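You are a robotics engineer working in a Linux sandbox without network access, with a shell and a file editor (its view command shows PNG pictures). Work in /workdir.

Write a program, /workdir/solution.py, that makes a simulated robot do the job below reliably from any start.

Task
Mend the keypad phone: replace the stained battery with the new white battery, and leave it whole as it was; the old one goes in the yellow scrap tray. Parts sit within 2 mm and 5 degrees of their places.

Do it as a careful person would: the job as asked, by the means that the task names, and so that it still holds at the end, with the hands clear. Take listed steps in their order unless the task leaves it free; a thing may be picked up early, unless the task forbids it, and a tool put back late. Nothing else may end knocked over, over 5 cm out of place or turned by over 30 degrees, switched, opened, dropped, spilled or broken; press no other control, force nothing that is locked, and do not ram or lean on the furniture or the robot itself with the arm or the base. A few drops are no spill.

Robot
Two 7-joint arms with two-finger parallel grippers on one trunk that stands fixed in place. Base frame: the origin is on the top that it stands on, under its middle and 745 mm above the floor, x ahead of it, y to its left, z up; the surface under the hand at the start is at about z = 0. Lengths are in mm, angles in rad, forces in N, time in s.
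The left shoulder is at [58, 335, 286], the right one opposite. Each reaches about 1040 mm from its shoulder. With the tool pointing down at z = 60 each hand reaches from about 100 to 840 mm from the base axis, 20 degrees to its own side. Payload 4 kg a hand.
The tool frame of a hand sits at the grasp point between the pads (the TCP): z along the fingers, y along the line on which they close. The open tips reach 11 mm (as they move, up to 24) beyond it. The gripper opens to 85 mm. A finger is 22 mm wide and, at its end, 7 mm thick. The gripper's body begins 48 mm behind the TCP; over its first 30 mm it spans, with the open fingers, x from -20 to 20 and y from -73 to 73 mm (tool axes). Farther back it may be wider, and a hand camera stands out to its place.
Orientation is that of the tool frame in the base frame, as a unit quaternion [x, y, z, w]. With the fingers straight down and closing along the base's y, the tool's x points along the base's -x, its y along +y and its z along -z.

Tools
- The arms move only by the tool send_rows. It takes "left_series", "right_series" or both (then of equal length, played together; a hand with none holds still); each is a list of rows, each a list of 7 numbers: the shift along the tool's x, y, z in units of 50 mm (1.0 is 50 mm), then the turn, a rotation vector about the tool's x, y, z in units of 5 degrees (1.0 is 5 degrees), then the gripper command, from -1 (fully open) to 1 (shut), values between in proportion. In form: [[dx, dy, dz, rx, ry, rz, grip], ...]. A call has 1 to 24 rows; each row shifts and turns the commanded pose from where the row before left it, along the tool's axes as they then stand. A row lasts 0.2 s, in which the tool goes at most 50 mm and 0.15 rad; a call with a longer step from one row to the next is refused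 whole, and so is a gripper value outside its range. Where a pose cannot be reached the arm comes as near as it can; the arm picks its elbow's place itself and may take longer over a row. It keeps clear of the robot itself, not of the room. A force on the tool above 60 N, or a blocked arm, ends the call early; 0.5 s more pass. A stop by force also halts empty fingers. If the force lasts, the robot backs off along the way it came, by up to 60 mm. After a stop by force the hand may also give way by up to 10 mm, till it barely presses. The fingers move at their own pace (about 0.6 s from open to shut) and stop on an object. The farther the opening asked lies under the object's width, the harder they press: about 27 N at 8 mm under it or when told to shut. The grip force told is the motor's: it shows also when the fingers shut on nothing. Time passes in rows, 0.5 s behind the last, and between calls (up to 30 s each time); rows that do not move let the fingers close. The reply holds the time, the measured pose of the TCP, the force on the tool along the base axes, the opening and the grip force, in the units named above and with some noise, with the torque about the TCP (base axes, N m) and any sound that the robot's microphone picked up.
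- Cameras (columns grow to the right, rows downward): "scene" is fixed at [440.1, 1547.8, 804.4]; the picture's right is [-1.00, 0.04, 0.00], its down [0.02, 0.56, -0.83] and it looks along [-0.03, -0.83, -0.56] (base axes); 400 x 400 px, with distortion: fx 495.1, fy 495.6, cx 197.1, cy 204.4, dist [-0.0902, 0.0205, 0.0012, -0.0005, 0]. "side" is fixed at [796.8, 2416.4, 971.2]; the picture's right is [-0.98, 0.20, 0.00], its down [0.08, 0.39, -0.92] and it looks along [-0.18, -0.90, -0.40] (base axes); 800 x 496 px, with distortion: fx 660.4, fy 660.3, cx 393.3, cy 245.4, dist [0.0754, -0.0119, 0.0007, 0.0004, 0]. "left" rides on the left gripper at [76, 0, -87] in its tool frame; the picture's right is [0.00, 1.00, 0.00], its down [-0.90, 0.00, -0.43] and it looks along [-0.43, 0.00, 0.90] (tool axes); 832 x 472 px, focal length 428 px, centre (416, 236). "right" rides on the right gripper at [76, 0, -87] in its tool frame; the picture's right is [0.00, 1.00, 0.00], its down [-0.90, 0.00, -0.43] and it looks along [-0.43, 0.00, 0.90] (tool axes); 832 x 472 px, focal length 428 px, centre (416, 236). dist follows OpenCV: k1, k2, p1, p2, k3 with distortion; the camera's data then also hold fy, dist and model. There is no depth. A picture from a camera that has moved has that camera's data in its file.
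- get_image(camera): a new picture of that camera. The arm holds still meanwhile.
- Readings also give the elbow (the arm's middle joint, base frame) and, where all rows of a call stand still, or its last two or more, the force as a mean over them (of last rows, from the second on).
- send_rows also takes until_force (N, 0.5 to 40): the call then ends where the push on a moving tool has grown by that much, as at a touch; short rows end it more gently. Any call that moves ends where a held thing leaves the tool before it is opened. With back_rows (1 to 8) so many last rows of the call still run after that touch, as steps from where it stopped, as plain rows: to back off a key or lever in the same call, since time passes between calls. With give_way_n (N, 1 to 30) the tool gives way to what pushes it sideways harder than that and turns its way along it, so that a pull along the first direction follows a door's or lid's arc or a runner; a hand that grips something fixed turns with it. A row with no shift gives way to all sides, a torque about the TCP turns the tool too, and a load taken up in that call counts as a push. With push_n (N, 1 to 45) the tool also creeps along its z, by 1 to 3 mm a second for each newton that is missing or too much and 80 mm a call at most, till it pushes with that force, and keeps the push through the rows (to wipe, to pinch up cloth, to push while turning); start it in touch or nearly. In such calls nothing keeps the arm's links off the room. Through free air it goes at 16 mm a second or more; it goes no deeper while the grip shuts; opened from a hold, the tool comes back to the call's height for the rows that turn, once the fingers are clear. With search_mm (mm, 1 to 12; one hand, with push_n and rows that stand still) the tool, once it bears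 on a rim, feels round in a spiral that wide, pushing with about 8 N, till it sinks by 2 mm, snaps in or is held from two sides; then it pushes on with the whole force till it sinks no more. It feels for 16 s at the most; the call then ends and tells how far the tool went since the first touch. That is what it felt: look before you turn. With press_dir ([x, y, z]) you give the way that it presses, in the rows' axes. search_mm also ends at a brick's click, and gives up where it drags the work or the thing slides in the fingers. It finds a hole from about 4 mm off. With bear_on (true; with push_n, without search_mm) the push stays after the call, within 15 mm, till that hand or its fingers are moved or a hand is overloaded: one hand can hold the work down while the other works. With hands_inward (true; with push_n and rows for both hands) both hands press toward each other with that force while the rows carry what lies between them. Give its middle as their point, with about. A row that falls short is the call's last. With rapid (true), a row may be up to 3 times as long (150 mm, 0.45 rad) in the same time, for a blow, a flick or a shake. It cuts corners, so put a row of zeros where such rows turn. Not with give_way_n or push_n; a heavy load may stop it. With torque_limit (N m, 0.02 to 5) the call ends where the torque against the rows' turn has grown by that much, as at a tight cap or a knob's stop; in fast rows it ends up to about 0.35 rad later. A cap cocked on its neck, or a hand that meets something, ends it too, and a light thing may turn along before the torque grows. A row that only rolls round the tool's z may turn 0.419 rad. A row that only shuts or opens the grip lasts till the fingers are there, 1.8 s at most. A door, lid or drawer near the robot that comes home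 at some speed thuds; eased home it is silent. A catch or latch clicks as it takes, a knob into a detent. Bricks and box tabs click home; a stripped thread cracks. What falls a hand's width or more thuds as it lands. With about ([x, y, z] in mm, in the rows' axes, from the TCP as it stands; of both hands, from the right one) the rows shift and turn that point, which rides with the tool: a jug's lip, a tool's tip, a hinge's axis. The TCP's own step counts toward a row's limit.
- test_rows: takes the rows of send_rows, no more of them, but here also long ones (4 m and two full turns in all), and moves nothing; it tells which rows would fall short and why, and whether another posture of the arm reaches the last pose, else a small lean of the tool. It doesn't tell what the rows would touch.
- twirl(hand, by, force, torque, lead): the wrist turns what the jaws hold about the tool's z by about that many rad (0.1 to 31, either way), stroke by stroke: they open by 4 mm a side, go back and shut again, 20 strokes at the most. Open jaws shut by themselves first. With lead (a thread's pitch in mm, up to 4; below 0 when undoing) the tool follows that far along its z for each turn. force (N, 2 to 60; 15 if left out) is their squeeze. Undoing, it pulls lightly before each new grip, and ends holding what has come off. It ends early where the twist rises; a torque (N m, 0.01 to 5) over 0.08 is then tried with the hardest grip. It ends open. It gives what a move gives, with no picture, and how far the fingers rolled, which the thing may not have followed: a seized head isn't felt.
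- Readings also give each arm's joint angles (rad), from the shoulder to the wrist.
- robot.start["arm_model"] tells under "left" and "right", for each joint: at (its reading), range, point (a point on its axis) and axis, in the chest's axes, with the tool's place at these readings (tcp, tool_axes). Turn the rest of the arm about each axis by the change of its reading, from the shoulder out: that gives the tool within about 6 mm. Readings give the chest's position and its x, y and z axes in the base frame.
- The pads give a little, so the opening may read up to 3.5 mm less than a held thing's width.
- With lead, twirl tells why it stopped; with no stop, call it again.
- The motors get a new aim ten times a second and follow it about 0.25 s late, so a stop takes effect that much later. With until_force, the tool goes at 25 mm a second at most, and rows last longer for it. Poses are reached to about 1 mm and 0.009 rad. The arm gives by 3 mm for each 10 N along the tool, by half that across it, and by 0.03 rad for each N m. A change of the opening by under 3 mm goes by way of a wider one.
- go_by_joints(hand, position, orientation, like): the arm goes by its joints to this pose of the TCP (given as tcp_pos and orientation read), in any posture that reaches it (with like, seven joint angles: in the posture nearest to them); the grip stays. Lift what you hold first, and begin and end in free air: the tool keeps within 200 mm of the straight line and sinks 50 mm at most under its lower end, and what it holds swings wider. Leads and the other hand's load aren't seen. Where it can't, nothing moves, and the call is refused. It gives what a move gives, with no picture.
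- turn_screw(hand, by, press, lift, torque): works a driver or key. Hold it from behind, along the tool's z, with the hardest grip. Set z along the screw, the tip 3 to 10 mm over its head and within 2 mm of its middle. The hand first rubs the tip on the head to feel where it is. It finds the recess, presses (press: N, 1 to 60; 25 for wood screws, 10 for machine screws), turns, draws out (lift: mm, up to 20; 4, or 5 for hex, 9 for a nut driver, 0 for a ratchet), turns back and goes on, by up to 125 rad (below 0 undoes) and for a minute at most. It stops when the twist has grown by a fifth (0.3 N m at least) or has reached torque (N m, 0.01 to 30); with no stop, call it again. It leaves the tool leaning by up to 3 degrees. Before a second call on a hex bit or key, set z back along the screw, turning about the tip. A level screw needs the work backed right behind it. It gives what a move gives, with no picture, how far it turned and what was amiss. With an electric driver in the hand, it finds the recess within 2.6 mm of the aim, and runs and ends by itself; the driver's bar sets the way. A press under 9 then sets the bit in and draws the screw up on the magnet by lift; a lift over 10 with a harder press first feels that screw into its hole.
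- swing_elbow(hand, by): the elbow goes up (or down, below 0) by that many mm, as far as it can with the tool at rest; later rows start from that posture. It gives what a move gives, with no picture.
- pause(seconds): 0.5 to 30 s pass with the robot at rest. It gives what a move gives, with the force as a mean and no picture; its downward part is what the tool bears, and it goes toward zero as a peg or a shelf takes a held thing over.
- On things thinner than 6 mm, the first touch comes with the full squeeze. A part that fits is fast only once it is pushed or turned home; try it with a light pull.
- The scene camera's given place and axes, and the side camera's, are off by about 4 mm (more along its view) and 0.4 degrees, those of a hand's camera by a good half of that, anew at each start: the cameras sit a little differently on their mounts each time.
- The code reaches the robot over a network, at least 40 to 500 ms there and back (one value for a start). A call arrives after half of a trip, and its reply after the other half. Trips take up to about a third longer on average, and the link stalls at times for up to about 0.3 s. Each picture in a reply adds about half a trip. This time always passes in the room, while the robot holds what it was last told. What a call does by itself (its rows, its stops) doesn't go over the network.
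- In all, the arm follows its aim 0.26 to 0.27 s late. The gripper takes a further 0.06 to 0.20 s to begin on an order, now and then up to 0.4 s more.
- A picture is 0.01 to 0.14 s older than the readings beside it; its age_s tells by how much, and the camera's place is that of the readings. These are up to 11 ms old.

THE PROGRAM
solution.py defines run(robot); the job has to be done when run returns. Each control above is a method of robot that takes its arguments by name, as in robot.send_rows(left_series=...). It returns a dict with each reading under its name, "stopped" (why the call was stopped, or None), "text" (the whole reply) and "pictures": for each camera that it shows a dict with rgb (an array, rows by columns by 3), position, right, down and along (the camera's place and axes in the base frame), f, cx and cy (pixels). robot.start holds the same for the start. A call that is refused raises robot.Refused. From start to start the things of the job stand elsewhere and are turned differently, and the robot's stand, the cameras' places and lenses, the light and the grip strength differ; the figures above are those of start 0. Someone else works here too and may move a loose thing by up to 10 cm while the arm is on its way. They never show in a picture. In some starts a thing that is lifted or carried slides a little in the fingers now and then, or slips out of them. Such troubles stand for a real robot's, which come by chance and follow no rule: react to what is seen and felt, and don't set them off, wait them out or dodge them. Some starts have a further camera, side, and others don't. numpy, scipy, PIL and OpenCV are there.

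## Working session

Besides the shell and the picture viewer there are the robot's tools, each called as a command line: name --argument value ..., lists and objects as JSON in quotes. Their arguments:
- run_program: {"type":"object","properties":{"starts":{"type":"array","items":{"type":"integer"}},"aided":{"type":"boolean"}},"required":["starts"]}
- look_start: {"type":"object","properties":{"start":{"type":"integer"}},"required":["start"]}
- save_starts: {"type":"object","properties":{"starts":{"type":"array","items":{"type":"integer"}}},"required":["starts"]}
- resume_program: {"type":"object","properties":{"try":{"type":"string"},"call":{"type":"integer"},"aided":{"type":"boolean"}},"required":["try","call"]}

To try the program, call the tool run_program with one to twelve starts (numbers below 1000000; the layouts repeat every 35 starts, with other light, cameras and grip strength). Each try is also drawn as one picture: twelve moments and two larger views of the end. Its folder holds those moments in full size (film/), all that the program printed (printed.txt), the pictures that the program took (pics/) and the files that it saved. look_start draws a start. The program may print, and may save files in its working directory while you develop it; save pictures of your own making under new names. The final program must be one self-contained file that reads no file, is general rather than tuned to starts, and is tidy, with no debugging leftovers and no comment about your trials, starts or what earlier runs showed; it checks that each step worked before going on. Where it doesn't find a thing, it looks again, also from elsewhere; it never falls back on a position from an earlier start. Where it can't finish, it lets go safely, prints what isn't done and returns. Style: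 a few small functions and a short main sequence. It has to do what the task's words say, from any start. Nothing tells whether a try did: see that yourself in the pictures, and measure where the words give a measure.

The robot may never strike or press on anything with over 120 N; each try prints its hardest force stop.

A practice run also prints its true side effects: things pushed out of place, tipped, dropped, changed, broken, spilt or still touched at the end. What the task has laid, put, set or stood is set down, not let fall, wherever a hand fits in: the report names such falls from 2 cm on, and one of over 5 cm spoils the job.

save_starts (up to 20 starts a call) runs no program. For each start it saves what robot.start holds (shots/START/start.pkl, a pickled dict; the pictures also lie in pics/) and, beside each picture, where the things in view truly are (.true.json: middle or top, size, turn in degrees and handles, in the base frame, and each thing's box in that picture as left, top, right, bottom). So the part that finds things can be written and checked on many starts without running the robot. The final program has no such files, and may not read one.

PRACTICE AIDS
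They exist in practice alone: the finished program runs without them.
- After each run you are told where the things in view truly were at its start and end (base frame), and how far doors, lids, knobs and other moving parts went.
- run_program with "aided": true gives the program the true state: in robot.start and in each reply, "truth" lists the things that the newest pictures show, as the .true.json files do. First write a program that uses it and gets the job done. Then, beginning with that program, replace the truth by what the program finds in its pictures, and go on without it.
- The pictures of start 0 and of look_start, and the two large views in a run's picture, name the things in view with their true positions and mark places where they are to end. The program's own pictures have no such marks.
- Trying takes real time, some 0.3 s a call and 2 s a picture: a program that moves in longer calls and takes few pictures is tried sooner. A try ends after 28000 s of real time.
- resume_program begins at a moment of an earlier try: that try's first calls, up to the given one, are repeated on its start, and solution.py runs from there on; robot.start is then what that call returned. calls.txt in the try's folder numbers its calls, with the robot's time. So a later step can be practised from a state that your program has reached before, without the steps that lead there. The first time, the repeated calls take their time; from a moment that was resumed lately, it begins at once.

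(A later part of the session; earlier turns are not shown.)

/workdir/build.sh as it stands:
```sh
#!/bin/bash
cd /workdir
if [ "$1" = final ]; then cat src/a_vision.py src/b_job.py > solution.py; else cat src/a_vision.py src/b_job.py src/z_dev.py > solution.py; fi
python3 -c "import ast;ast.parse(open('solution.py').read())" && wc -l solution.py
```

```bash
cd /workdir && python3 scan.py 016; awk '/FIT/{last=$0; next} {if(last!=""){print last; last=""}; print}' runs/016_start28/log.txt | sed -n '90,260p' | cut -c1-200
```

```text
21 | 44:DROP-c 45:AGAIN 70:stopped: could not find the cover; not done: take the cover off, put the stained battery i [72]
22 | 41:DROP-c 42:AGAIN | 79:DROP-s 80:AGAIN 87:AGAIN | 130:DROP-w 131:AGAIN 151:in-w | 174:DROP-c 175:AGAIN 200:stopped: could not find the cover; not done: snap the cover on [202]
23 | 45:DROP-c 46:AGAIN | 83:DROP-s 84:AGAIN 94:AGAIN | 134:DROP-w 135:AGAIN 149:AGAIN 165:TOUCH-pick 166:TOUCH-pick 169:AGAIN 196:stopped: could not find the white battery; not done: fit the white battery, snap the cover [198]
24 | 41:DROP-c 42:AGAIN 54:TOUCH-pick 55:TOUCH-pick | 87:DROP-s 88:AGAIN 95:AGAIN | 142:DROP-w 143:AGAIN 162:in-w 167:in-w | 188:DROP-c 189:AGAIN 212:in-c(slid [-0.2, -0.5, 0.2, 2.5, -0.1, -0.2]) | [222]
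26 | 42:DROP-c 43:AGAIN 55:TOUCH-pick 56:TOUCH-pick 65:TOUCH-pick 66:TOUCH-pick 69:DRAG 76:AGAIN 88:TOUCH-pick 89:TOUCH-pick 98:TOUCH-pick | 125:DROP-s 126:AGAIN 151:stopped: could not find the stained battery; not done: put the stained battery in the tray [153]
27 | 44:DROP-c 45:AGAIN 60:TOUCH-pick 61:TOUCH-pick 70:TOUCH-pick 71:TOUCH-pick 74:DRAG 81:AGAIN | 117:DROP-s 118:AGAIN | 134:LOST 138:AGAIN 156:DROP-w 157:AGAIN 176:in-w | 197:DROP-c 198:AGAIN 217:in-c | [227]
28 | 41:DROP-c 42:AGAIN | 77:DROP-s 78:AGAIN 85:AGAIN | 126:DROP-w 127:AGAIN 139:TOUCH-pick 140:TOUCH-pick 149:TOUCH-pick 150:TOUCH-pick 153:DRAG 160:AGAIN 172:TOUCH-pick 173:TOUCH-pick 182:TOUCH-pick 183:TOUCH-pick 186:DRAG 192:AGAIN 204:TOUCH-pick 214:AGAIN 226:TOUCH-pick 236:AGAIN 248:TOUCH-pick 258:AGAIN 270:TOUCH-pick 280:AGAIN 292:TOUCH-pick 293:TOUCH-pick 302:TOUCH-pick 310:DRAG 316:AGAIN 321:stopped: could not pick up the white battery; not done: fit the white battery, snap the co [323]
29 | 41:DROP-c 42:AGAIN | 80:DROP-s 81:AGAIN 91:AGAIN 113:LOST 116:AGAIN | 155:DROP-w 156:AGAIN 178:in-w | 199:DROP-c 200:AGAIN 212:TOUCH-pick 213:TOUCH-pick 222:TOUCH-pick 223:TOUCH-pick 226:DRAG 233:AGAIN 245:TOUCH-pick 246:TOUCH-pick 255:TOUCH-pick 256:TOUCH-pick 259:DRAG 265:AGAIN 284:in-c | [294]
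30 | 42:DROP-c 43:AGAIN 68:stopped: could not find the cover; not done: take the cover off, put the stained battery i [70]
31 | 42:DROP-c 43:AGAIN 54:AGAIN | 91:DROP-s 92:AGAIN 99:AGAIN | 138:DROP-w 139:AGAIN 158:in-w | 181:DROP-c 182:AGAIN 203:in-c | [213]
32 | 41:DROP-c 42:AGAIN | 78:DROP-s 79:AGAIN 86:AGAIN 126:DRAG 132:AGAIN 166:DRAG 172:AGAIN 207:DRAG 213:AGAIN 250:AGAIN 270:DRAG 276:AGAIN 298:stopped: could not pick up the stained battery; not done: put the stained battery in the t [300]
33 | 41:DROP-c 42:AGAIN 60:LOST 61:AGAIN 72:AGAIN | 110:DROP-s 111:AGAIN 118:AGAIN 143:LOST 144:AGAIN 151:AGAIN | 197:DROP-w 198:AGAIN 219:in-w | 240:DROP-c 241:AGAIN 263:in-c | [273]
     FIT stained battery [72] free4 match 1.00 [456.06 513.06 37.47 0.00 0.00 44.91] TRUE [457.0, 513.0, 34.0] -135.0 0
  73 t147.6 open_to<lift<pick n1 456.6 512.8 55.7 0.0 0.1 45.0 f 1 gap 34.0 
  74 t149.4 feel<lift<pick n4 456.8 513.2 62.5 0.0 0.1 45.0 f 1 gap 34.0 
  75 t150.7 lift<pick n1 457.2 512.9 72.7 0.0 0.1 45.0 f 1 gap 34.0 
  77 t154.7 open_to<over_tray<scrap_old n1 339.0 409.8 72.1 -0.0 -0.1 44.8 f 1 gap 22.2 
     DROPPED stained battery 5 9
  78 t156.1 travel<find<find_again<scrap_old n2 337.7 410.1 131.4 -0.1 -0.2 44.8 f 1 gap 22.2 
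  79 t161.6 travel<find<find_again<scrap_old n3 338.6 409.4 132.5 0.5 -20.0 44.5 f 1 gap 22.2 
  80 LOOK find<find_again<scrap_old 
  81 t164.2 travel<find<find_again<scrap_old n3 339.5 409.8 202.0 0.4 -20.0 44.6 f 2 gap 22.2 
  82 t165.4 travel<find<find_again<scrap_old n1 339.5 409.7 202.2 0.5 -19.9 44.6 f 1 gap 22.2 
  83 LOOK find<find_again<scrap_old 
     FIT stained battery [80, 83] free6 match 1.00 [382.62 447.88 18.20 0.03 28.93 44.95] TRUE [382.0, 448.0, 17.0] -135.0 34
  84 LOOK locate<scrap_old 
     FIT tray [84] free6 match 0.88 [324.54 395.76 27.94 0.13 0.42 44.88] TRUE [325.0, 396.0, 14.0] -135.0 0
  85 t173.6 travel<find<find_again n2 339.4 409.0 262.8 0.4 -20.0 44.6 f 1 gap 22.2 
  86 t174.8 travel<find<find_again n1 339.1 409.3 262.7 0.5 -19.9 44.6 f 0 gap 22.2 
  87 LOOK find<find_again 
  88 t176.9 travel<find<find_again n2 339.6 408.6 319.2 0.3 -19.9 44.4 f 0 gap 22.2 
  89 t178.7 travel<find<find_again n4 286.6 398.6 320.1 -0.1 -19.9 15.6 f 0 gap 22.2 
  90 LOOK find<find_again 
     FIT stained battery [87, 90] free6 match 0.50 [442.03 521.55 52.91 19.85 -9.10 -173.82] TRUE [382.0, 448.0, 17.0] -135.0 34
  91 t188.2 travel<find<find_again n3 382.4 424.7 320.2 -0.0 -19.6 15.8 f 1 gap 22.2 
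  92 LOOK find<find_again 
     FIT stained battery [87, 90, 92] free6 match 1.00 [382.43 448.05 19.25 0.76 29.37 45.25] TRUE [382.0, 448.0, 17.0] -135.0 34
  93 t192.9 open_to<pick n1 381.7 424.5 320.0 0.3 -19.9 15.6 f 1 gap 48.1 
  94 t196.0 travel<close_in<pick n10 407.6 471.7 319.8 1.1 29.5 45.5 f 1 gap 48.1 
  95 t198.4 travel<close_in<pick n7 406.0 471.8 76.5 1.3 29.6 45.5 f 1 gap 48.1 
  96 LOOK close_in<pick 
     FIT stained battery [96] free6 match 1.00 [382.04 447.58 18.89 -0.56 34.74 45.05] TRUE [382.0, 448.0, 17.0] -135.0 34
  97 t202.0 feel<close_in<pick n9 393.3 460.2 44.4 -0.2 34.7 45.5 f 2 gap 48.1 
  98 LOOK close_in<pick 
     FIT stained battery [96, 98] free6 match 0.76 [382.31 447.80 19.16 -0.20 34.83 45.04] TRUE [382.0, 448.0, 17.0] -135.0 34
  99 t204.9 feel<close_in<pick n5 387.8 454.3 35.8 0.1 31.2 45.0 f 1 gap 48.1 
  100 t206.1 feel<settle<close_in<pick n1 387.9 454.2 35.8 0.1 31.2 45.0 f 1 gap 48.1 
  101 LOOK close_in<pick 
     FIT stained battery [101] free6 match 0.90 [381.16 446.18 20.22 0.19 29.60 44.54] TRUE [382.0, 448.0, 17.0] -135.0 34
  102 t208.5 open_to<lift<pick n1 388.3 454.5 35.8 0.5 31.0 45.2 f 0 gap 34.1 
  103 t210.3 feel<lift<pick n4 388.7 453.9 42.6 0.5 31.0 45.2 f 1 gap 34.1 
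  104 t211.9 lift<pick n3 388.5 453.8 70.1 0.5 31.0 45.2 f 0 gap 34.1 
  105 t213.9 travel<bring<over_tray<scrap_old n5 324.0 396.0 73.4 0.2 -0.1 44.8 f 1 gap 34.1 
  106 LOOK over_tray<scrap_old 
     FIT tray [106] free3 match 0.71 [324.77 395.30 27.97 0.00 0.00 44.83] TRUE [325.0, 396.0, 14.0] -135.0 0
  107 t217.4 feel<set_down<scrap_old n9 324.2 396.1 36.6 0.1 0.1 44.9 f 1 gap 34.1 
  108 t220.1 feel<set_down<scrap_old n11 324.3 396.8 29.2 0.3 0.0 44.9 f 1 gap 34.1 ['stopped in row 8 TOUCH']
  109 t221.6 open_to<let_go<set_down<scrap_old n1 324.4 395.5 29.1 0.3 0.0 44.9 f 1 gap 45.9 
  110 t223.2 let_go<set_down<scrap_old n3 324.3 396.3 69.1 0.2 -0.1 44.9 f 0 gap 45.9 
  111 LOOK locate<scrap_old 
     FIT stained battery [111] free4 match 1.00 [325.00 396.80 9.49 0.00 0.00 44.93] TRUE [326.0, 397.0, 7.0] -135.0 0
  112 LOOK locate<scrap_old 
     FIT tray [112] free4 match 1.00 [324.75 395.63 28.50 0.00 0.00 44.93] TRUE [325.0, 396.0, 14.0] -135.0 0
done: put the stained battery in the tray
  113 t226.5 open_to<pick n1 324.1 396.2 68.8 0.3 0.0 44.9 f 1 gap 48.0 
  114 t227.7 travel<close_in<pick n1 323.7 395.8 89.0 0.3 0.0 44.9 f 1 gap 48.0 
  115 t230.5 travel<close_in<pick n9 442.6 663.4 88.9 -0.2 0.2 42.7 f 0 gap 48.0 
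  116 LOOK close_in<pick 
     FIT white battery [116] free4 match 1.00 [443.35 663.82 19.15 0.00 0.00 42.95] TRUE [444.0, 664.0, 16.0] -137.0 0
  117 t234.0 feel<close_in<pick n9 443.5 663.0 51.0 -0.1 0.0 42.7 f 0 gap 48.0 
  118 LOOK close_in<pick 
     FIT white battery [116, 118] free4 match 1.00 [443.36 663.98 19.38 0.00 0.00 42.94] TRUE [444.0, 664.0, 16.0] -137.0 0
  119 t236.9 feel<close_in<pick n6 443.0 663.8 36.5 -0.1 0.0 42.7 f 0 gap 48.0 
  120 t238.1 feel<settle<close_in<pick n1 443.4 663.7 38.0 -0.1 0.0 43.2 f 1 gap 48.0 
  121 LOOK close_in<pick 
     FIT white battery [121] free6 match 0.93 [443.11 663.70 18.97 0.15 0.19 42.83] TRUE [444.0, 664.0, 16.0] -137.0 0
  122 t240.5 open_to<lift<pick n1 443.3 663.6 37.9 -0.1 0.0 43.2 f 0 gap 34.1 
  123 t242.3 feel<lift<pick n4 443.4 663.1 44.6 -0.1 0.0 43.2 f 1 gap 34.1 
  124 t244.1 lift<pick n3 443.2 664.3 72.7 -0.1 0.0 43.2 f 0 gap 34.1 
  126 t247.3 open_to<insert<fit_new n1 448.0 607.4 72.2 -0.2 0.1 43.7 f 1 gap 21.9 
     DROPPED white battery 0 8
  127 t248.8 travel<find<find_again n2 448.4 607.0 133.1 -0.3 -0.0 43.7 f 1 gap 21.9 
  128 t250.4 travel<find<find_again n3 448.4 607.5 132.8 0.1 -19.9 43.9 f 1 gap 21.9 
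  129 LOOK find<find_again 
  130 t252.7 travel<find<find_again n3 448.0 606.9 202.4 -0.0 -20.1 43.9 f 1 gap 21.9 
  131 t253.9 travel<find<find_again n1 447.9 606.7 202.1 0.0 -20.0 43.9 f 1 gap 21.9 
  132 LOOK find<find_again 
     FIT white battery [129, 132] free6 match 1.00 [465.32 630.81 9.72 21.35 1.58 42.87] TRUE [465.0, 632.0, 6.0] -137.0 11
  133 t257.9 open_to<pick n1 447.9 606.7 202.0 0.0 -20.0 43.9 f 1 gap 48.1 
  134 t259.8 travel<close_in<pick n4 483.6 614.0 202.6 21.1 1.6 43.0 f 1 gap 48.1 
  135 t261.6 travel<close_in<pick n4 483.5 614.3 72.9 21.5 1.5 43.0 f 1 gap 48.1 
  136 LOOK close_in<pick 
     FIT white battery [136] free6 match 1.00 [462.98 631.08 7.22 10.88 1.63 43.54] TRUE [465.0, 632.0, 6.0] -137.0 11
  137 t265.2 feel<close_in<pick n9 467.6 628.0 39.4 10.9 1.5 43.8 f 1 gap 48.1 
  138 LOOK close_in<pick 
     FIT white battery [136, 138] free6 match 1.00 [464.44 631.06 9.38 11.48 0.28 42.83] TRUE [465.0, 632.0, 6.0] -137.0 11
  139 t267.8 feel<close_in<pick n5 468.0 627.8 36.1 11.2 1.1 43.6 f 0 gap 48.1 ['stopped in row 4 TOUCH']
  140 t269.4 feel<settle<close_in<pick n7 468.1 627.6 36.1 11.3 0.6 43.1 f 1 gap 48.1 ['stopped in row 3 TOUCH']
  141 LOOK close_in<pick 
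     FIT white battery [141] free6 match 1.00 [464.70 631.13 9.80 11.43 -0.10 42.80] TRUE [465.0, 632.0, 6.0] -137.0 11
  142 t271.8 pick n3 468.1 627.6 56.0 11.5 0.6 43.2 f 0 gap 48.1 
  143 t273.2 open_to<pick n1 468.1 627.4 55.7 11.5 0.7 43.1 f 1 gap 40.8 
  144 t274.4 travel<close_in<pick n1 468.1 627.5 75.7 11.5 0.6 43.2 f 0 gap 40.8 
  145 t275.7 travel<close_in<pick n1 474.0 621.3 75.2 11.8 0.3 42.6 f 0 gap 40.8 
  146 LOOK close_in<pick 
     FIT white battery [146] free6 match 1.00 [464.66 631.26 9.21 11.63 0.31 42.80] TRUE [465.0, 632.0, 6.0] -137.0 11
  147 t279.3 feel<close_in<pick n9 468.6 627.3 40.5 11.9 0.3 42.6 f 1 gap 40.8 
  148 LOOK close_in<pick 
     FIT white battery [146, 148] free6 match 1.00 [464.97 631.20 9.63 11.43 -0.05 42.81] TRUE [465.0, 632.0, 6.0] -137.0 11
  149 t282.0 feel<close_in<pick n6 468.5 627.3 36.4 11.7 0.3 42.6 f 2 gap 40.8 ['stopped in row 4 TOUCH']
  150 t283.6 feel<settle<close_in<pick n7 468.6 627.1 36.4 11.7 0.3 42.6 f 1 gap 40.8 ['stopped in row 3 TOUCH']
  151 LOOK close_in<pick 
     FIT white battery [151] free6 match 1.00 [464.89 630.96 9.74 11.60 -0.20 42.75] TRUE [465.0, 632.0, 6.0] -137.0 11
  152 t286.0 pick n3 468.3 627.3 56.2 11.8 0.1 42.7 f 1 gap 40.8 
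  153 t287.8 open_to<drag_clear<pick n1 468.1 627.5 56.2 11.8 0.1 42.7 f 0 gap 0.0 
  154 t289.0 travel<drag_clear<pick n1 468.0 627.6 56.2 11.4 -0.2 43.3 f 1 gap 0.0 
  155 t290.2 travel<drag_clear<pick n1 467.3 627.8 47.9 11.4 -0.2 43.2 f 1 gap 0.0 
  156 t293.9 feel<drag_clear<pick n15 469.1 627.7 32.2 11.4 -0.2 43.3 f 0 gap 0.0 ['stopped in row 14 TOUCH']
  157 t296.9 drag_clear<pick n10 492.4 636.2 29.6 11.4 -0.2 43.2 f 1 gap 0.0 
  158 t298.9 drag_clear<pick n4 491.5 636.6 59.8 11.4 -0.3 43.3 f 1 gap 0.0 
  159 t300.5 open_to<drag_clear<pick n1 491.4 636.4 59.3 11.4 -0.2 43.3 f 1 gap 47.9 
  160 t301.9 travel<find<find_again<pick n2 490.7 635.6 119.9 11.4 -0.3 43.3 f 1 gap 47.9 
  161 t303.7 travel<find<find_again<pick n3 491.3 636.6 119.8 0.0 -20.3 43.0 f 1 gap 47.9 
  162 LOOK find<find_again<pick 
  163 t306.2 travel<find<find_again<pick n3 491.8 635.9 190.1 -0.1 -20.3 43.0 f 1 gap 47.9 
  164 t307.4 travel<find<find_again<pick n1 491.8 635.7 189.7 -0.1 -20.3 43.0 f 1 gap 47.9 
  165 LOOK find<find_again<pick 
     FIT white battery [162, 165] free4 match 1.00 [485.52 638.38 6.25 0.00 0.00 42.83] TRUE [486.0, 639.0, 3.0] -137.0 0
  166 t311.8 open_to<pick n1 491.8 635.7 189.7 -0.1 -20.3 43.0 f 1 gap 47.9 
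  167 t313.6 travel<close_in<pick n3 484.3 638.0 189.0 -0.3 -0.2 42.6 f 1 gap 47.9 
  168 t315.4 travel<close_in<pick n4 485.2 638.6 73.2 -0.1 -0.1 42.6 f 1 gap 47.9 
  169 LOOK close_in<pick 
     FIT white battery [169] free4 match 1.00 [485.58 638.21 6.09 0.00 0.00 42.70] TRUE [486.0, 639.0, 3.0] -137.0 0
  170 t318.9 feel<close_in<pick n9 485.3 637.6 38.4 -0.2 -0.2 42.6 f 0 gap 47.9 
  171 LOOK close_in<pick 
     FIT white battery [169, 171] free4 match 1.00 [485.54 638.31 6.50 0.00 0.00 42.69] TRUE [486.0, 639.0, 3.0] -137.0 0
  172 t321.9 feel<close_in<pick n6 485.0 638.8 28.5 -0.1 -0.2 42.6 f 1 gap 47.9 ['stopped in row 6 TOUCH']
  173 t323.7 feel<settle<close_in<pick n3 486.4 638.9 28.2 0.3 0.2 42.7 f 1 gap 47.9 ['stopped in row 3 TOUCH']
  174 LOOK close_in<pick 
     FIT white battery [174] free4 match 1.00 [485.29 638.35 6.24 0.00 0.00 42.67] TRUE [486.0, 639.0, 3.0] -137.0 0
  175 t326.0 pick n3 486.4 639.0 48.2 0.1 0.1 42.7 f 1 gap 47.9 
  176 t327.4 open_to<pick n1 486.3 638.9 47.7 0.2 0.2 42.7 f 0 gap 41.0 
  177 t328.8 travel<close_in<pick n1 484.8 639.7 75.0 0.1 0.1 42.7 f 1 gap 41.0 
  178 t330.0 travel<close_in<pick n1 484.8 638.8 74.3 -0.2 -0.2 42.7 f 1 gap 41.0 
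  179 LOOK close_in<pick 
     FIT white battery [179] free4 match 1.00 [485.42 638.25 6.13 0.00 0.00 42.72] TRUE [486.0, 639.0, 3.0] -137.0 0
  180 t333.6 feel<close_in<pick n9 484.8 638.1 37.9 -0.1 -0.2 42.7 f 1 gap 41.0 
  181 LOOK close_in<pick 
     FIT white battery [179, 181] free4 match 1.00 [485.48 638.31 6.26 0.00 0.00 42.70] TRUE [486.0, 639.0, 3.0] -137.0 0
  182 t336.7 feel<close_in<pick n6 485.6 638.2 27.2 -0.1 -0.2 42.7 f 1 gap 41.4 ['stopped in row 6 TOUCH']
  183 t338.4 feel<settle<close_in<pick n2 485.2 638.3 27.2 -0.1 -0.2 42.7 f 1 gap 41.4 ['stopped in row 2 TOUCH']
  184 LOOK close_in<pick 
     FIT white battery [184] free4 match 0.98 [485.37 638.30 6.11 0.00 0.00 42.61] TRUE [486.0, 639.0, 3.0] -137.0 0
  185 t340.7 pick n3 484.5 638.6 47.1 -0.1 -0.2 42.7 f 1 gap 40.8 
  186 t342.4 open_to<drag_clear<pick n1 484.6 638.5 46.7 -0.1 -0.2 42.7 f 1 gap 0.1 
  187 t343.5 travel<drag_clear<pick n1 485.7 638.4 45.4 -0.2 0.3 42.7 f 1 gap 0.1 
  188 t347.4 feel<drag_clear<pick n15 485.8 638.6 29.5 -0.2 0.2 42.7 f 1 gap 0.1 ['stopped in row 14 TOUCH']
  189 t350.4 drag_clear<pick n10 509.1 646.7 29.3 -0.1 0.0 42.7 f 4 gap 0.1 
  190 t351.9 drag_clear<pick n3 509.1 646.9 57.9 -0.2 0.2 42.7 f 1 gap 0.1 
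  191 t353.8 open_to<drag_clear<pick n1 509.1 646.7 57.4 -0.2 0.2 42.7 f 1 gap 48.8 
  192 t355.9 travel<find<find_again<pick n2 509.3 646.3 117.2 -0.2 0.2 42.7 f 1 gap 48.8 
  193 t357.7 travel<find<find_again<pick n3 508.3 647.1 117.0 -0.1 -19.8 42.9 f 1 gap 48.8 
  194 LOOK find<find_again<pick 
  195 t360.0 travel<find<find_again<pick n3 509.8 647.2 187.5 -0.1 -19.8 42.9 f 1 gap 48.8 
  196 t361.2 travel<find<find_again<pick n1 510.0 647.1 187.0 -0.1 -19.8 42.9 f 1 gap 48.8 
  197 LOOK find<find_again<pick 
     FIT white battery [194, 197] free4 match 1.00 [508.11 645.82 5.78 0.00 0.00 42.99] TRUE [509.0, 646.0, 3.0] -137.0 0
  198 t364.8 open_to<pick n1 510.0 647.1 187.1 -0.1 -19.8 42.9 f 1 gap 48.8 
  199 t366.4 travel<close_in<pick n3 508.5 646.6 187.1 0.1 0.2 43.1 f 1 gap 48.8 
  200 t368.9 travel<close_in<pick n4 508.8 645.0 72.2 0.1 0.2 43.1 f 0 gap 48.8 
  201 LOOK close_in<pick 
     FIT white battery [201] free4 match 1.00 [508.33 645.90 5.99 0.00 0.00 42.93] TRUE [509.0, 646.0, 3.0] -137.0 0
  202 t372.3 feel<close_in<pick n8 508.8 645.5 36.0 -0.0 0.3 43.1 f 0 gap 48.8 
  203 LOOK close_in<pick 
     FIT white battery [201, 203] free4 match 1.00 [508.28 645.96 6.40 0.00 0.00 42.85] TRUE [509.0, 646.0, 3.0] -137.0 0
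  204 t375.5 feel<close_in<pick n6 507.6 646.3 26.0 0.1 0.2 43.1 f 0 gap 48.8 ['stopped in row 6 TOUCH']
  205 t376.9 feel<settle<close_in<pick n2 508.8 646.4 26.0 -0.1 -0.2 42.5 f 4 gap 48.8 
  206 t378.1 feel<settle<close_in<pick n1 508.8 646.3 25.9 -0.0 -0.4 42.6 f 5 gap 48.8 
  207 t379.3 feel<settle<close_in<pick n1 508.9 646.3 25.8 0.2 0.2 43.1 f 5 gap 48.8 
  208 t380.5 feel<settle<close_in<pick n1 509.0 646.3 25.7 0.3 0.1 43.1 f 6 gap 49.2 
  209 t381.7 feel<settle<close_in<pick n1 508.4 646.3 25.9 -0.1 -0.3 42.5 f 6 gap 48.8 
  210 LOOK close_in<pick 
     FIT white battery [210] free4 match 1.00 [508.32 645.80 6.11 0.00 0.00 42.84] TRUE [509.0, 646.0, 3.0] -137.0 0
```

```bash
cd /workdir && for f in runs/0*/log.txt; do grep -H -B2 -A1 "left the tool" $f | grep -v FIT | cut -c1-190 | sed 's/runs\///; s/\/log.txt//'; done 2>/dev/null | head -80; for r in 010 011 012 013 014; do python3 scan.py $r 2>/dev/null; done
```

```text
013_start11-  38 t84.1 feel<pick n4 463.1 519.8 61.4 -0.1 -0.1 45.1 f 1 gap 46.1 ['heard: pop']
013_start11-  39 t85.3 pick n1 462.8 519.3 70.7 -0.1 -0.1 45.1 f 1 gap 46.1 
013_start11:  40 t87.1 travel<bring<lay_cover_aside n8 397.8 544.0 70.7 -0.2 0.1 45.2 f 1 gap 34.4 ['stopped in row 5 (left hand): the held thing left the tool; the commanded po
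013_start11-  41 t88.8 open_to n1 398.4 543.1 70.7 -0.2 0.1 45.1 f 1 gap 85.2 
--
013_start11-  74 t134.2 feel<pick n4 401.0 546.5 39.3 -26.2 -0.1 45.3 f 1 gap 46.2 
013_start11-  75 t135.7 pick n3 402.0 546.6 71.3 -26.2 -0.1 45.3 f 1 gap 46.2 
013_start11:  76 t137.7 travel<bring<lay_cover_aside n5 326.7 570.7 72.9 -3.0 0.1 45.2 f 1 gap 34.2 ['stopped in row 5 (left hand): the held thing left the tool; the commanded p
013_start11-  77 t139.2 open_to n1 326.9 570.7 72.9 -3.1 0.0 45.1 f 1 gap 85.3 
014_start18-  75 t119.2 feel<pick n4 616.7 649.3 45.2 -0.0 -0.3 16.4 f 1 gap 34.3 
014_start18-  76 t120.4 pick n3 616.0 650.8 71.3 -0.0 -0.3 16.6 f 2 gap 34.3 
014_start18:  77 t123.3 travel<bring<insert<fit_new n11 467.0 523.2 71.5 -0.2 -0.4 43.2 f 0 gap 22.0 ['stopped in row 11 (left hand): the held thing left the tool; the commanded
014_start18-  78 LOOK is_seated<fit_new 
--
014_start18-  132 t190.0 pick n4 351.2 575.0 71.7 0.0 0.1 45.0 f 1 gap 45.9 
014_start18-  133 t192.0 travel<bring<insert<fit_cover n7 462.5 517.3 71.0 0.1 0.1 45.0 f 1 gap 33.8 
014_start18:  134 t192.8 travel<find<find_again n2 462.5 517.7 71.5 0.0 0.1 45.0 f 1 gap 34.0 ['stopped in row 1 (left hand): the held thing left the tool; the commanded pose is
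014_start18-  135 LOOK find<find_again 
014_start2-  38 t77.0 open_to<pick n1 462.8 519.6 56.0 -0.0 -0.1 45.0 f 1 gap 46.0 
014_start2-  39 t78.5 feel<pick n4 464.4 517.6 63.0 -0.4 -0.2 44.8 f 6 gap 35.6 ['heard: pop']
014_start2:  40 t79.5 pick n1 462.0 519.8 68.9 -0.0 -0.1 44.9 f 0 gap 34.2 ['stopped in row 1 (left hand): the held thing left the tool; the commanded pose is now the measured o
014_start2-  41 t80.8 open_to<pick n1 462.0 519.8 68.9 -0.0 -0.1 44.9 f 1 gap 60.4 
014_start20-  81 t133.0 feel<pick n4 466.6 668.6 45.2 0.0 0.0 57.8 f 0 gap 34.2 
014_start20-  82 t134.3 pick n3 464.7 668.2 72.7 0.0 0.0 57.8 f 1 gap 34.2 
014_start20:  83 t136.0 travel<bring<insert<fit_new n8 462.6 592.8 73.0 -0.2 -0.2 51.3 f 2 gap 21.8 ['stopped in row 6 (left hand): the held thing left the tool; the commanded p
014_start20-  84 LOOK is_seated<fit_new 
016_start27-  133 t236.9 open_to<lift<pick n1 598.3 626.9 37.3 0.3 0.2 32.4 f 1 gap 34.0 
016_start27:  134 t238.9 feel<lift<pick n4 598.2 627.4 43.7 0.3 0.2 32.4 f 1 gap 22.2 ['stopped in row 4 (left hand): the held thing left the tool; the commanded pose is now the
016_start27-  135 t240.4 lift<pick n3 598.4 626.8 72.5 0.3 0.2 32.4 f 1 gap 22.2 
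016_start29-  111 t185.4 open_to<lift<pick n1 380.4 444.0 30.7 0.3 -17.7 45.1 f 1 gap 33.9 
016_start29-  112 t186.9 feel<lift<pick n4 379.9 444.2 37.6 0.3 -17.7 44.9 f 1 gap 33.9 
016_start29:  113 t188.9 lift<pick n3 380.2 444.0 73.5 0.4 -17.7 45.0 f 0 gap 22.0 ['stopped in row 3 (left hand): the held thing left the tool; the commanded pose is now the me
016_start29-  114 t190.3 open_to<lift<pick n1 380.2 444.0 73.4 0.4 -17.7 44.9 f 0 gap 47.9 
016_start33-  58 t101.2 lift<pick n2 420.0 553.7 68.0 -38.6 6.3 53.8 f 1 gap 46.1 
016_start33-  59 t102.1 travel<bring<lay_cover_aside n1 420.0 553.5 71.7 -38.6 6.4 53.8 f 1 gap 46.1 
016_start33:  60 t104.2 travel<bring<lay_cover_aside n6 314.1 564.7 71.7 -2.7 0.5 46.0 f 1 gap 34.0 ['stopped in row 6 (left hand): the held thing left the tool; the commanded p
016_start33-  61 t105.3 travel<find<find_again n2 314.4 563.9 131.3 -2.6 0.1 46.2 f 1 gap 34.0 
--
016_start33-  141 t206.3 feel<lift<pick n4 436.7 494.5 68.9 -2.1 -0.2 45.5 f 1 gap 34.6 
016_start33-  142 t207.2 lift<pick n1 436.2 494.3 71.7 -2.1 -0.2 45.4 f 1 gap 33.9 
016_start33:  143 t208.4 travel<bring<over_tray<scrap_old n8 419.2 480.0 71.4 -1.8 -0.5 45.5 f 0 gap 22.0 ['stopped in row 3 (left hand): the held thing left the tool; the comma
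016_start33-  144 t209.5 travel<find<find_again<scrap_old n2 418.7 481.4 131.1 -1.9 -0.7 45.6 f 1 gap 22.0 
1 | | 72:AGAIN 83:AGAIN 116:AGAIN 127:AGAIN 152:stopped: could not find the stained battery; not done: put the stained battery in the tray [154]
2 | | 74:AGAIN 96:stopped: could not find the stained battery; not done: put the stained battery in the tray [98]
3 | | 74:AGAIN 85:AGAIN 108:AGAIN 133:stopped: could not find the stained battery; not done: put the stained battery in the tray [135]
4 | | | 88:in-w 93:in-w 98:in-w | 120:in-c | [130]
5 | | | 83:in-w | 106:in-c | [116]
7 | | 71:AGAIN 82:AGAIN 107:stopped: could not find the stained battery; not done: put the stained battery in the tray [109]
8 | | 63:AGAIN 82:AGAIN 128:AGAIN 139:AGAIN 164:stopped: could not find the stained battery; not done: put the stained battery in the tray [166]
9 | | | 82:in-w(slid [-2.9, 0.2, 2.9, -0.0, -10.2, 0.3]) 90:NOTSEATED 92:AGAIN 115:in-w | 137:in-c | [147]
10 | | | 85:in-w 90:in-w | 111:in-c | [121]
11 | 40:LOST 42:AGAIN 59:AGAIN 71:TOUCH-pick 76:LOST 78:AGAIN | 126:AGAIN 140:AGAIN 165:stopped: could not find the stained battery; not done: put the stained battery in the tray [167]
13 | | 72:AGAIN 83:AGAIN 108:stopped: could not find the stained battery; not done: put the stained battery in the tray [110]
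14 | | | 84:in-w(slid [-2.5, -0.3, 2.2, 0.0, -6.6, -0.2]) 92:NOTSEATED 94:AGAIN 112:in-w 117:in-w | 140:in-c | [150]
1 | | | 77:in-w 82:in-w 87:in-w | 109:in-c | [119]
2 | 40:LOST 43:AGAIN | | 99:in-w | 113:AGAIN 125:TOUCH-pick 131:in-c | [141]
3 | | | 77:in-w(slid [-3.3, 0.6, 3.5, -0.0, -12.1, 0.2]) 85:NOTSEATED 86:AGAIN 105:in-w | 127:in-c | [137]
9 | | | 79:in-w(slid [-2.9, 0.1, 3.3, 0.0, -10.1, -0.3]) 87:NOTSEATED 88:AGAIN 107:in-w | 128:in-c | [138]
11 | | | 80:in-w(slid [-2.2, 0.0, 2.5, 0.0, -7.5, -0.0]) 88:NOTSEATED 89:AGAIN 108:in-w | 129:in-c | [139]
14 | | | 79:in-w(slid [-2.9, 0.6, 2.8, -0.0, -7.2, 0.3]) 87:NOTSEATED 88:AGAIN 106:in-w | 129:in-c | [139]
15 | | | 83:in-w | 104:in-c | [114]
16 | | | 80:in-w(slid [-2.7, 0.6, 2.8, -0.0, -11.2, 0.2]) 88:NOTSEATED 89:AGAIN 108:in-w(slid [-4.5, 0.0, 5.0, 0.0, -14.9, -0.3]) 116:NOTSEATED 117:AGAIN 135:in-w | 156:in-c 161:in-c | [171]
17 | | | 82:in-w | 103:in-c | [113]
18 | | | 77:LOST 78:NOTSEATED 79:AGAIN 102:in-w(slid [10.7, 0.2, -5.5, -0.2, -17.1, 0.5]) 105:in-w 108:in-w 111:in-w(slid [-10.8, 0.1, 4.1, 0.0, 19.9, -0.8]) | 134:AGAIN 134:LOST 149:AGAIN 171:in-c | [181]
19 | | | 83:in-w(slid [-3.7, 1.0, 3.8, -0.1, -12.3, 0.9]) 91:NOTSEATED 92:AGAIN 110:in-w | 131:in-c | [141]
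20 | | | 83:LOST 84:NOTSEATED 85:AGAIN 100:TOUCH-pick 101:TOUCH-pick 103:AGAIN 115:TOUCH-pick 116:TOUCH-pick 118:AGAIN 130:TOUCH-pick 131:TOUCH-pick 133:AGAIN 145:TOUCH-pick 146:TOUCH-pick 148:AGAIN 160:TOUCH-pick 161:TOUCH-pick 163:AGAIN 175:TOUCH-pick 176:TOUCH-pick 178:AGAIN 183:stopped: could not pick up the white battery; not done: fit the white battery, snap the co [190]
```

```bash
cd /workdir && ./build.sh
```

```text
814 solution.py
```

run_program --starts '[34,35,36,37,38,39,40,41,42,43,44,45]'

```text
start 34: the program ran to its end; ended at 236 s after 166 calls; force stops 0; side effects: none; picture: runs/017_start34/film.png
truly, at the start (base frame, mm): white battery middle [418.0, 696.0, 16.0], turned -148.0 degrees; keypad phone middle [463.0, 520.0, 30.0], turned -135.0 degrees; red battery cover middle [463.0, 520.0, 35.0], turned -135.0 degrees; yellow scrap tray top [325.0, 396.0, 4.0], turned -135.0 degrees; iron phone holder middle [463.0, 520.0, 15.0], turned -135.0 degrees; battery rest middle [418.0, 696.0, 7.0], turned -148.0 degrees; scrap tray middle [325.0, 396.0, 14.0], turned -135.0 degrees; battery leaflet middle [739.0, 343.0, 133.0], turned -142.0 degrees; small yellow plug middle [771.0, 769.0, 4.0], turned -135.0 degrees; yellow lead middle [700.0, 877.0, 2.0]
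truly, at the end (base frame, mm): white battery middle [457.0, 514.0, 34.0], turned -135.0 degrees; keypad phone middle [463.0, 520.0, 30.0], turned -135.0 degrees; red battery cover middle [463.0, 520.0, 35.0], turned -135.0 degrees; stained battery middle [325.0, 396.0, 7.0], turned -135.0 degrees; yellow scrap tray top [325.0, 396.0, 4.0], turned -135.0 degrees; iron phone holder middle [463.0, 520.0, 15.0], turned -135.0 degrees; battery rest middle [418.0, 696.0, 7.0], turned -148.0 degrees; scrap tray middle [325.0, 396.0, 14.0], turned -135.0 degrees; battery leaflet middle [739.0, 343.0, 133.0], turned -142.0 degrees

start 35: the program ran to its end; ended at 195 s after 128 calls; force stops 0; side effects: none; picture: runs/017_start35/film.png
truly, at the start (base frame, mm): white battery middle [460.0, 722.0, 16.0], turned -108.0 degrees; keypad phone middle [463.0, 520.0, 30.0], turned -135.0 degrees; red battery cover middle [463.0, 520.0, 35.0], turned -135.0 degrees; yellow scrap tray top [325.0, 396.0, 4.0], turned -135.0 degrees; iron phone holder middle [463.0, 520.0, 15.0], turned -135.0 degrees; scrap tray middle [325.0, 396.0, 14.0], turned -135.0 degrees; battery rest middle [460.0, 722.0, 7.0], turned -108.0 degrees; battery leaflet middle [657.0, 329.0, 133.0], turned -132.0 degrees
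truly, at the end (base frame, mm): white battery middle [456.0, 513.0, 34.0], turned -135.0 degrees; keypad phone middle [463.0, 520.0, 30.0], turned -135.0 degrees; red battery cover middle [463.0, 520.0, 35.0], turned -135.0 degrees; stained battery middle [324.0, 397.0, 7.0], turned -135.0 degrees; yellow scrap tray top [325.0, 396.0, 4.0], turned -135.0 degrees; iron phone holder middle [463.0, 520.0, 15.0], turned -135.0 degrees; scrap tray middle [325.0, 396.0, 14.0], turned -135.0 degrees; battery rest middle [460.0, 722.0, 7.0], turned -108.0 degrees; battery leaflet middle [657.0, 329.0, 133.0], turned -132.0 degrees; small yellow plug middle [771.0, 769.0, 4.0], turned -135.0 degrees

start 36: the program ran to its end; ended at 240 s after 123 calls; force stops 0; side effects: none; picture: runs/017_start36/film.png
truly, at the start (base frame, mm): white battery middle [773.0, -442.0, 16.0], turned 132.0 degrees; keypad phone middle [625.0, -428.0, 30.0], turned 135.0 degrees; red battery cover middle [625.0, -428.0, 35.0], turned 135.0 degrees; yellow scrap tray top [502.0, -290.0, 4.0], turned 135.0 degrees; battery leaflet middle [453.0, -606.0, 133.0], turned 119.0 degrees; scrap tray middle [502.0, -290.0, 14.0], turned 135.0 degrees; iron phone holder middle [625.0, -428.0, 15.0], turned 135.0 degrees
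truly, at the end (base frame, mm): white battery middle [619.0, -422.0, 34.0], turned 135.0 degrees; keypad phone middle [625.0, -428.0, 30.0], turned 135.0 degrees; red battery cover middle [625.0, -428.0, 35.0], turned 135.0 degrees; stained battery middle [502.0, -291.0, 7.0], turned 135.0 degrees; yellow scrap tray top [502.0, -290.0, 4.0], turned 135.0 degrees; iron phone holder middle [625.0, -428.0, 15.0], turned 135.0 degrees; battery rest middle [773.0, -442.0, 7.0], turned 132.0 degrees; scrap tray middle [502.0, -290.0, 14.0], turned 135.0 degrees; battery leaflet middle [453.0, -606.0, 133.0], turned 119.0 degrees; small yellow plug middle [875.0, -736.0, 4.0], turned 135.0 degrees

start 37: the program ran to its end; ended at 190 s after 119 calls; force stops 0; side effects: none; picture: runs/017_start37/film.png
truly, at the start (base frame, mm): white battery middle [637.0, 618.0, 16.0], turned -100.0 degrees; keypad phone middle [463.0, 520.0, 30.0], turned -135.0 degrees; red battery cover middle [463.0, 520.0, 35.0], turned -135.0 degrees; yellow scrap tray top [325.0, 396.0, 4.0], turned -135.0 degrees; iron phone holder middle [463.0, 520.0, 15.0], turned -135.0 degrees; battery rest middle [637.0, 618.0, 7.0], turned -100.0 degrees; scrap tray middle [325.0, 396.0, 14.0], turned -135.0 degrees; battery leaflet middle [686.0, 350.0, 133.0], turned -138.0 degrees
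truly, at the end (base frame, mm): white battery middle [457.0, 513.0, 34.0], turned -135.0 degrees; keypad phone middle [463.0, 520.0, 30.0], turned -135.0 degrees; red battery cover middle [463.0, 520.0, 35.0], turned -135.0 degrees; stained battery middle [326.0, 396.0, 7.0], turned -135.0 degrees; yellow scrap tray top [325.0, 396.0, 4.0], turned -135.0 degrees; iron phone holder middle [463.0, 520.0, 15.0], turned -135.0 degrees; scrap tray middle [325.0, 396.0, 14.0], turned -135.0 degrees; battery rest middle [637.0, 618.0, 7.0], turned -100.0 degrees; battery leaflet middle [686.0, 350.0, 133.0], turned -138.0 degrees; small yellow plug middle [771.0, 769.0, 4.0], turned -135.0 degrees

start 38: the program ran to its end; ended at 180 s after 111 calls; force stops 0; side effects: none; picture: runs/017_start38/film.png
truly, at the start (base frame, mm): white battery middle [443.0, 658.0, 16.0], turned -149.0 degrees; keypad phone middle [463.0, 520.0, 30.0], turned -135.0 degrees; red battery cover middle [463.0, 520.0, 35.0], turned -135.0 degrees; yellow scrap tray top [325.0, 396.0, 4.0], turned -135.0 degrees; battery rest middle [443.0, 658.0, 7.0], turned -149.0 degrees; iron phone holder middle [463.0, 520.0, 15.0], turned -135.0 degrees; scrap tray middle [325.0, 396.0, 14.0], turned -135.0 degrees; battery leaflet middle [709.0, 423.0, 133.0], turned -123.0 degrees
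truly, at the end (base frame, mm): white battery middle [457.0, 514.0, 34.0], turned -135.0 degrees; keypad phone middle [463.0, 520.0, 30.0], turned -135.0 degrees; red battery cover middle [463.0, 520.0, 35.0], turned -135.0 degrees; stained battery middle [326.0, 396.0, 7.0], turned -135.0 degrees; yellow scrap tray top [325.0, 396.0, 4.0], turned -135.0 degrees; iron phone holder middle [463.0, 520.0, 15.0], turned -135.0 degrees; battery rest middle [443.0, 658.0, 7.0], turned -149.0 degrees; scrap tray middle [325.0, 396.0, 14.0], turned -135.0 degrees; battery leaflet middle [709.0, 423.0, 133.0], turned -123.0 degrees; small yellow plug middle [771.0, 769.0, 4.0], turned -135.0 degrees

start 39: the program ran to its end; ended at 181 s after 111 calls; force stops 0; side effects: none; picture: runs/017_start39/film.png
truly, at the start (base frame, mm): white battery middle [596.0, 654.0, 16.0], turned -114.0 degrees; keypad phone middle [463.0, 520.0, 30.0], turned -135.0 degrees; red battery cover middle [463.0, 520.0, 35.0], turned -135.0 degrees; yellow scrap tray top [325.0, 396.0, 4.0], turned -135.0 degrees; iron phone holder middle [463.0, 520.0, 15.0], turned -135.0 degrees; scrap tray middle [325.0, 396.0, 14.0], turned -135.0 degrees; battery leaflet middle [604.0, 278.0, 133.0], turned -137.0 degrees; battery rest middle [596.0, 654.0, 7.0], turned -114.0 degrees
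truly, at the end (base frame, mm): white battery middle [456.0, 514.0, 34.0], turned -135.0 degrees; keypad phone middle [463.0, 520.0, 30.0], turned -135.0 degrees; red battery cover middle [463.0, 520.0, 35.0], turned -135.0 degrees; stained battery middle [324.0, 395.0, 7.0], turned -135.0 degrees; yellow scrap tray top [325.0, 396.0, 4.0], turned -135.0 degrees; iron phone holder middle [463.0, 520.0, 15.0], turned -135.0 degrees; scrap tray middle [325.0, 396.0, 14.0], turned -135.0 degrees; battery rest middle [596.0, 654.0, 7.0], turned -114.0 degrees; battery leaflet middle [604.0, 278.0, 133.0], turned -137.0 degrees; small yellow plug middle [771.0, 769.0, 4.0], turned -135.0 degrees

start 40: the program ran to its end; ended at 179 s after 111 calls; force stops 0; side effects: none; picture: runs/017_start40/film.png
truly, at the start (base frame, mm): white battery middle [453.0, 730.0, 16.0], turned -156.0 degrees; keypad phone middle [463.0, 520.0, 30.0], turned -135.0 degrees; red battery cover middle [463.0, 520.0, 35.0], turned -135.0 degrees; yellow scrap tray top [325.0, 396.0, 4.0], turned -135.0 degrees; iron phone holder middle [463.0, 520.0, 15.0], turned -135.0 degrees; battery leaflet middle [619.0, 324.0, 133.0], turned -131.0 degrees; scrap tray middle [325.0, 396.0, 14.0], turned -135.0 degrees; battery rest middle [453.0, 730.0, 7.0], turned -156.0 degrees
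truly, at the end (base frame, mm): white battery middle [457.0, 514.0, 34.0], turned -135.0 degrees; keypad phone middle [463.0, 520.0, 30.0], turned -135.0 degrees; red battery cover middle [463.0, 520.0, 35.0], turned -135.0 degrees; stained battery middle [325.0, 395.0, 7.0], turned -135.0 degrees; yellow scrap tray top [325.0, 396.0, 4.0], turned -135.0 degrees; iron phone holder middle [463.0, 520.0, 15.0], turned -135.0 degrees; scrap tray middle [325.0, 396.0, 14.0], turned -135.0 degrees; battery leaflet middle [619.0, 324.0, 133.0], turned -131.0 degrees; battery rest middle [453.0, 730.0, 7.0], turned -156.0 degrees; small yellow plug middle [771.0, 769.0, 4.0], turned -135.0 degrees

start 41: the program ran to its end; ended at 167 s after 113 calls; force stops 0; side effects: none; picture: runs/017_start41/film.png
truly, at the start (base frame, mm): white battery middle [813.0, -454.0, 16.0], turned 125.0 degrees; keypad phone middle [625.0, -428.0, 30.0], turned 135.0 degrees; red battery cover middle [625.0, -428.0, 35.0], turned 135.0 degrees; yellow scrap tray top [502.0, -290.0, 4.0], turned 135.0 degrees; battery leaflet middle [456.0, -624.0, 133.0], turned 115.0 degrees; iron phone holder middle [625.0, -428.0, 15.0], turned 135.0 degrees; scrap tray middle [502.0, -290.0, 14.0], turned 135.0 degrees; purple phone middle [774.0, -845.0, 40.0], turned 135.0 degrees
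truly, at the end (base frame, mm): white battery middle [619.0, -422.0, 34.0], turned 135.0 degrees; keypad phone middle [625.0, -428.0, 30.0], turned 135.0 degrees; red battery cover middle [625.0, -428.0, 35.0], turned 135.0 degrees; stained battery middle [501.0, -291.0, 7.0], turned 135.0 degrees; yellow scrap tray top [502.0, -290.0, 4.0], turned 135.0 degrees; iron phone holder middle [625.0, -428.0, 15.0], turned 135.0 degrees; scrap tray middle [502.0, -290.0, 14.0], turned 135.0 degrees; battery rest middle [813.0, -454.0, 7.0], turned 125.0 degrees; battery leaflet middle [456.0, -624.0, 133.0], turned 115.0 degrees; small yellow plug middle [875.0, -736.0, 4.0], turned 135.0 degrees

start 42: the program ran to its end; ended at 160 s after 113 calls; force stops 0; side effects: none; picture: runs/017_start42/film.png
truly, at the start (base frame, mm): white battery middle [538.0, 668.0, 16.0], turned -158.0 degrees; keypad phone middle [463.0, 520.0, 30.0], turned -135.0 degrees; red battery cover middle [463.0, 520.0, 35.0], turned -135.0 degrees; yellow scrap tray top [325.0, 396.0, 4.0], turned -135.0 degrees; iron phone holder middle [463.0, 520.0, 15.0], turned -135.0 degrees; battery rest middle [538.0, 668.0, 7.0], turned -158.0 degrees; battery leaflet middle [571.0, 335.0, 133.0], turned -143.0 degrees; scrap tray middle [325.0, 396.0, 14.0], turned -135.0 degrees; small yellow plug middle [771.0, 769.0, 4.0], turned -135.0 degrees
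truly, at the end (base frame, mm): white battery middle [456.0, 513.0, 34.0], turned -135.0 degrees; keypad phone middle [463.0, 520.0, 30.0], turned -135.0 degrees; red battery cover middle [463.0, 520.0, 35.0], turned -135.0 degrees; stained battery middle [324.0, 396.0, 7.0], turned -135.0 degrees; yellow scrap tray top [325.0, 396.0, 4.0], turned -135.0 degrees; iron phone holder middle [463.0, 520.0, 15.0], turned -135.0 degrees; battery leaflet middle [571.0, 335.0, 133.0], turned -143.0 degrees; battery rest middle [538.0, 668.0, 7.0], turned -158.0 degrees; scrap tray middle [325.0, 396.0, 14.0], turned -135.0 degrees; small yellow plug middle [771.0, 769.0, 4.0], turned -135.0 degrees

start 43: the program ran to its end; ended at 168 s after 113 calls; force stops 0; side effects: none; picture: runs/017_start43/film.png
truly, at the start (base frame, mm): white battery middle [461.0, 683.0, 16.0], turned -99.0 degrees; keypad phone middle [463.0, 520.0, 30.0], turned -135.0 degrees; red battery cover middle [463.0, 520.0, 35.0], turned -135.0 degrees; yellow scrap tray top [325.0, 396.0, 4.0], turned -135.0 degrees; iron phone holder middle [463.0, 520.0, 15.0], turned -135.0 degrees; scrap tray middle [325.0, 396.0, 14.0], turned -135.0 degrees; battery leaflet middle [612.0, 352.0, 133.0], turned -125.0 degrees; battery rest middle [461.0, 683.0, 7.0], turned -99.0 degrees
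truly, at the end (base frame, mm): white battery middle [456.0, 514.0, 34.0], turned -135.0 degrees; keypad phone middle [463.0, 520.0, 30.0], turned -135.0 degrees; red battery cover middle [463.0, 520.0, 35.0], turned -135.0 degrees; stained battery middle [325.0, 397.0, 7.0], turned -135.0 degrees; yellow scrap tray top [325.0, 396.0, 4.0], turned -135.0 degrees; iron phone holder middle [463.0, 520.0, 15.0], turned -135.0 degrees; battery leaflet middle [612.0, 352.0, 133.0], turned -125.0 degrees; battery rest middle [461.0, 683.0, 7.0], turned -99.0 degrees; scrap tray middle [325.0, 396.0, 14.0], turned -135.0 degrees; small yellow plug middle [771.0, 769.0, 4.0], turned -135.0 degrees

start 44: the program ran to its end; ended at 204 s after 146 calls; force stops 0; side effects: none; picture: runs/017_start44/film.png
truly, at the start (base frame, mm): white battery middle [479.0, 714.0, 16.0], turned -105.0 degrees; keypad phone middle [463.0, 520.0, 30.0], turned -135.0 degrees; red battery cover middle [463.0, 520.0, 35.0], turned -135.0 degrees; yellow scrap tray top [325.0, 396.0, 4.0], turned -135.0 degrees; iron phone holder middle [463.0, 520.0, 15.0], turned -135.0 degrees; battery rest middle [479.0, 714.0, 7.0], turned -105.0 degrees; scrap tray middle [325.0, 396.0, 14.0], turned -135.0 degrees; battery leaflet middle [706.0, 363.0, 133.0], turned -119.0 degrees
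truly, at the end (base frame, mm): white battery middle [457.0, 514.0, 34.0], turned -135.0 degrees; keypad phone middle [463.0, 520.0, 30.0], turned -135.0 degrees; red battery cover middle [463.0, 520.0, 35.0], turned -135.0 degrees; stained battery middle [325.0, 395.0, 7.0], turned -135.0 degrees; yellow scrap tray top [325.0, 396.0, 4.0], turned -135.0 degrees; iron phone holder middle [463.0, 520.0, 15.0], turned -135.0 degrees; scrap tray middle [325.0, 396.0, 14.0], turned -135.0 degrees; battery rest middle [479.0, 714.0, 7.0], turned -105.0 degrees; battery leaflet middle [706.0, 363.0, 133.0], turned -119.0 degrees; small yellow plug middle [771.0, 769.0, 4.0], turned -135.0 degrees

start 45: the program ran to its end; ended at 166 s after 116 calls; force stops 0; side effects: none; picture: runs/017_start45/film.png
truly, at the start (base frame, mm): white battery middle [586.0, 640.0, 16.0], turned -163.0 degrees; keypad phone middle [463.0, 520.0, 30.0], turned -135.0 degrees; red battery cover middle [463.0, 520.0, 35.0], turned -135.0 degrees; yellow scrap tray top [325.0, 396.0, 4.0], turned -135.0 degrees; iron phone holder middle [463.0, 520.0, 15.0], turned -135.0 degrees; battery rest middle [586.0, 640.0, 7.0], turned -163.0 degrees; battery leaflet middle [671.0, 462.0, 133.0], turned -133.0 degrees; scrap tray middle [325.0, 396.0, 14.0], turned -135.0 degrees
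truly, at the end (base frame, mm): white battery middle [457.0, 514.0, 34.0], turned -135.0 degrees; keypad phone middle [463.0, 520.0, 30.0], turned -135.0 degrees; red battery cover middle [463.0, 520.0, 35.0], turned -135.0 degrees; stained battery middle [325.0, 396.0, 7.0], turned -134.0 degrees; yellow scrap tray top [325.0, 396.0, 4.0], turned -135.0 degrees; iron phone holder middle [463.0, 520.0, 15.0], turned -135.0 degrees; battery leaflet middle [671.0, 462.0, 133.0], turned -133.0 degrees; battery rest middle [585.0, 640.0, 7.0], turned -163.0 degrees; scrap tray middle [325.0, 396.0, 14.0], turned -135.0 degrees; small yellow plug middle [771.0, 769.0, 4.0], turned -135.0 degrees
```

```bash
cd /workdir && python3 scan.py 017; cp solution.py /tmp/sol_017.py; mkdir -p backup && cp -r src backup/src_017; cat runs/017_start38/printed.txt; grep -c . runs/017_start38/calls.txt
```

```text
34 | | | 80:LOST 81:AGAIN 93:TOUCH-pick 94:TOUCH-pick 103:TOUCH-pick 104:TOUCH-pick 107:DRAG 114:AGAIN 134:in-w | 156:in-c | [166]
35 | | | 84:in-w | 98:AGAIN 118:in-c | [128]
36 | | | 80:in-w | 94:AGAIN 113:in-c | [123]
37 | | | 82:in-w 87:in-w | 109:in-c | [119]
38 | | | 78:in-w | 101:in-c | [111]
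39 | | | 79:in-w | 101:in-c | [111]
40 | | | 79:in-w | 101:in-c | [111]
41 | | | 80:in-w | 103:in-c | [113]
42 | | | 80:in-w | 103:in-c | [113]
43 | | | 81:in-w | 103:in-c | [113]
44 | 41:AGAIN 41:LOST | | 93:LOST 94:AGAIN 114:in-w | 136:in-c | [146]
45 | | | 81:in-w | 106:in-c | [116]
111
```

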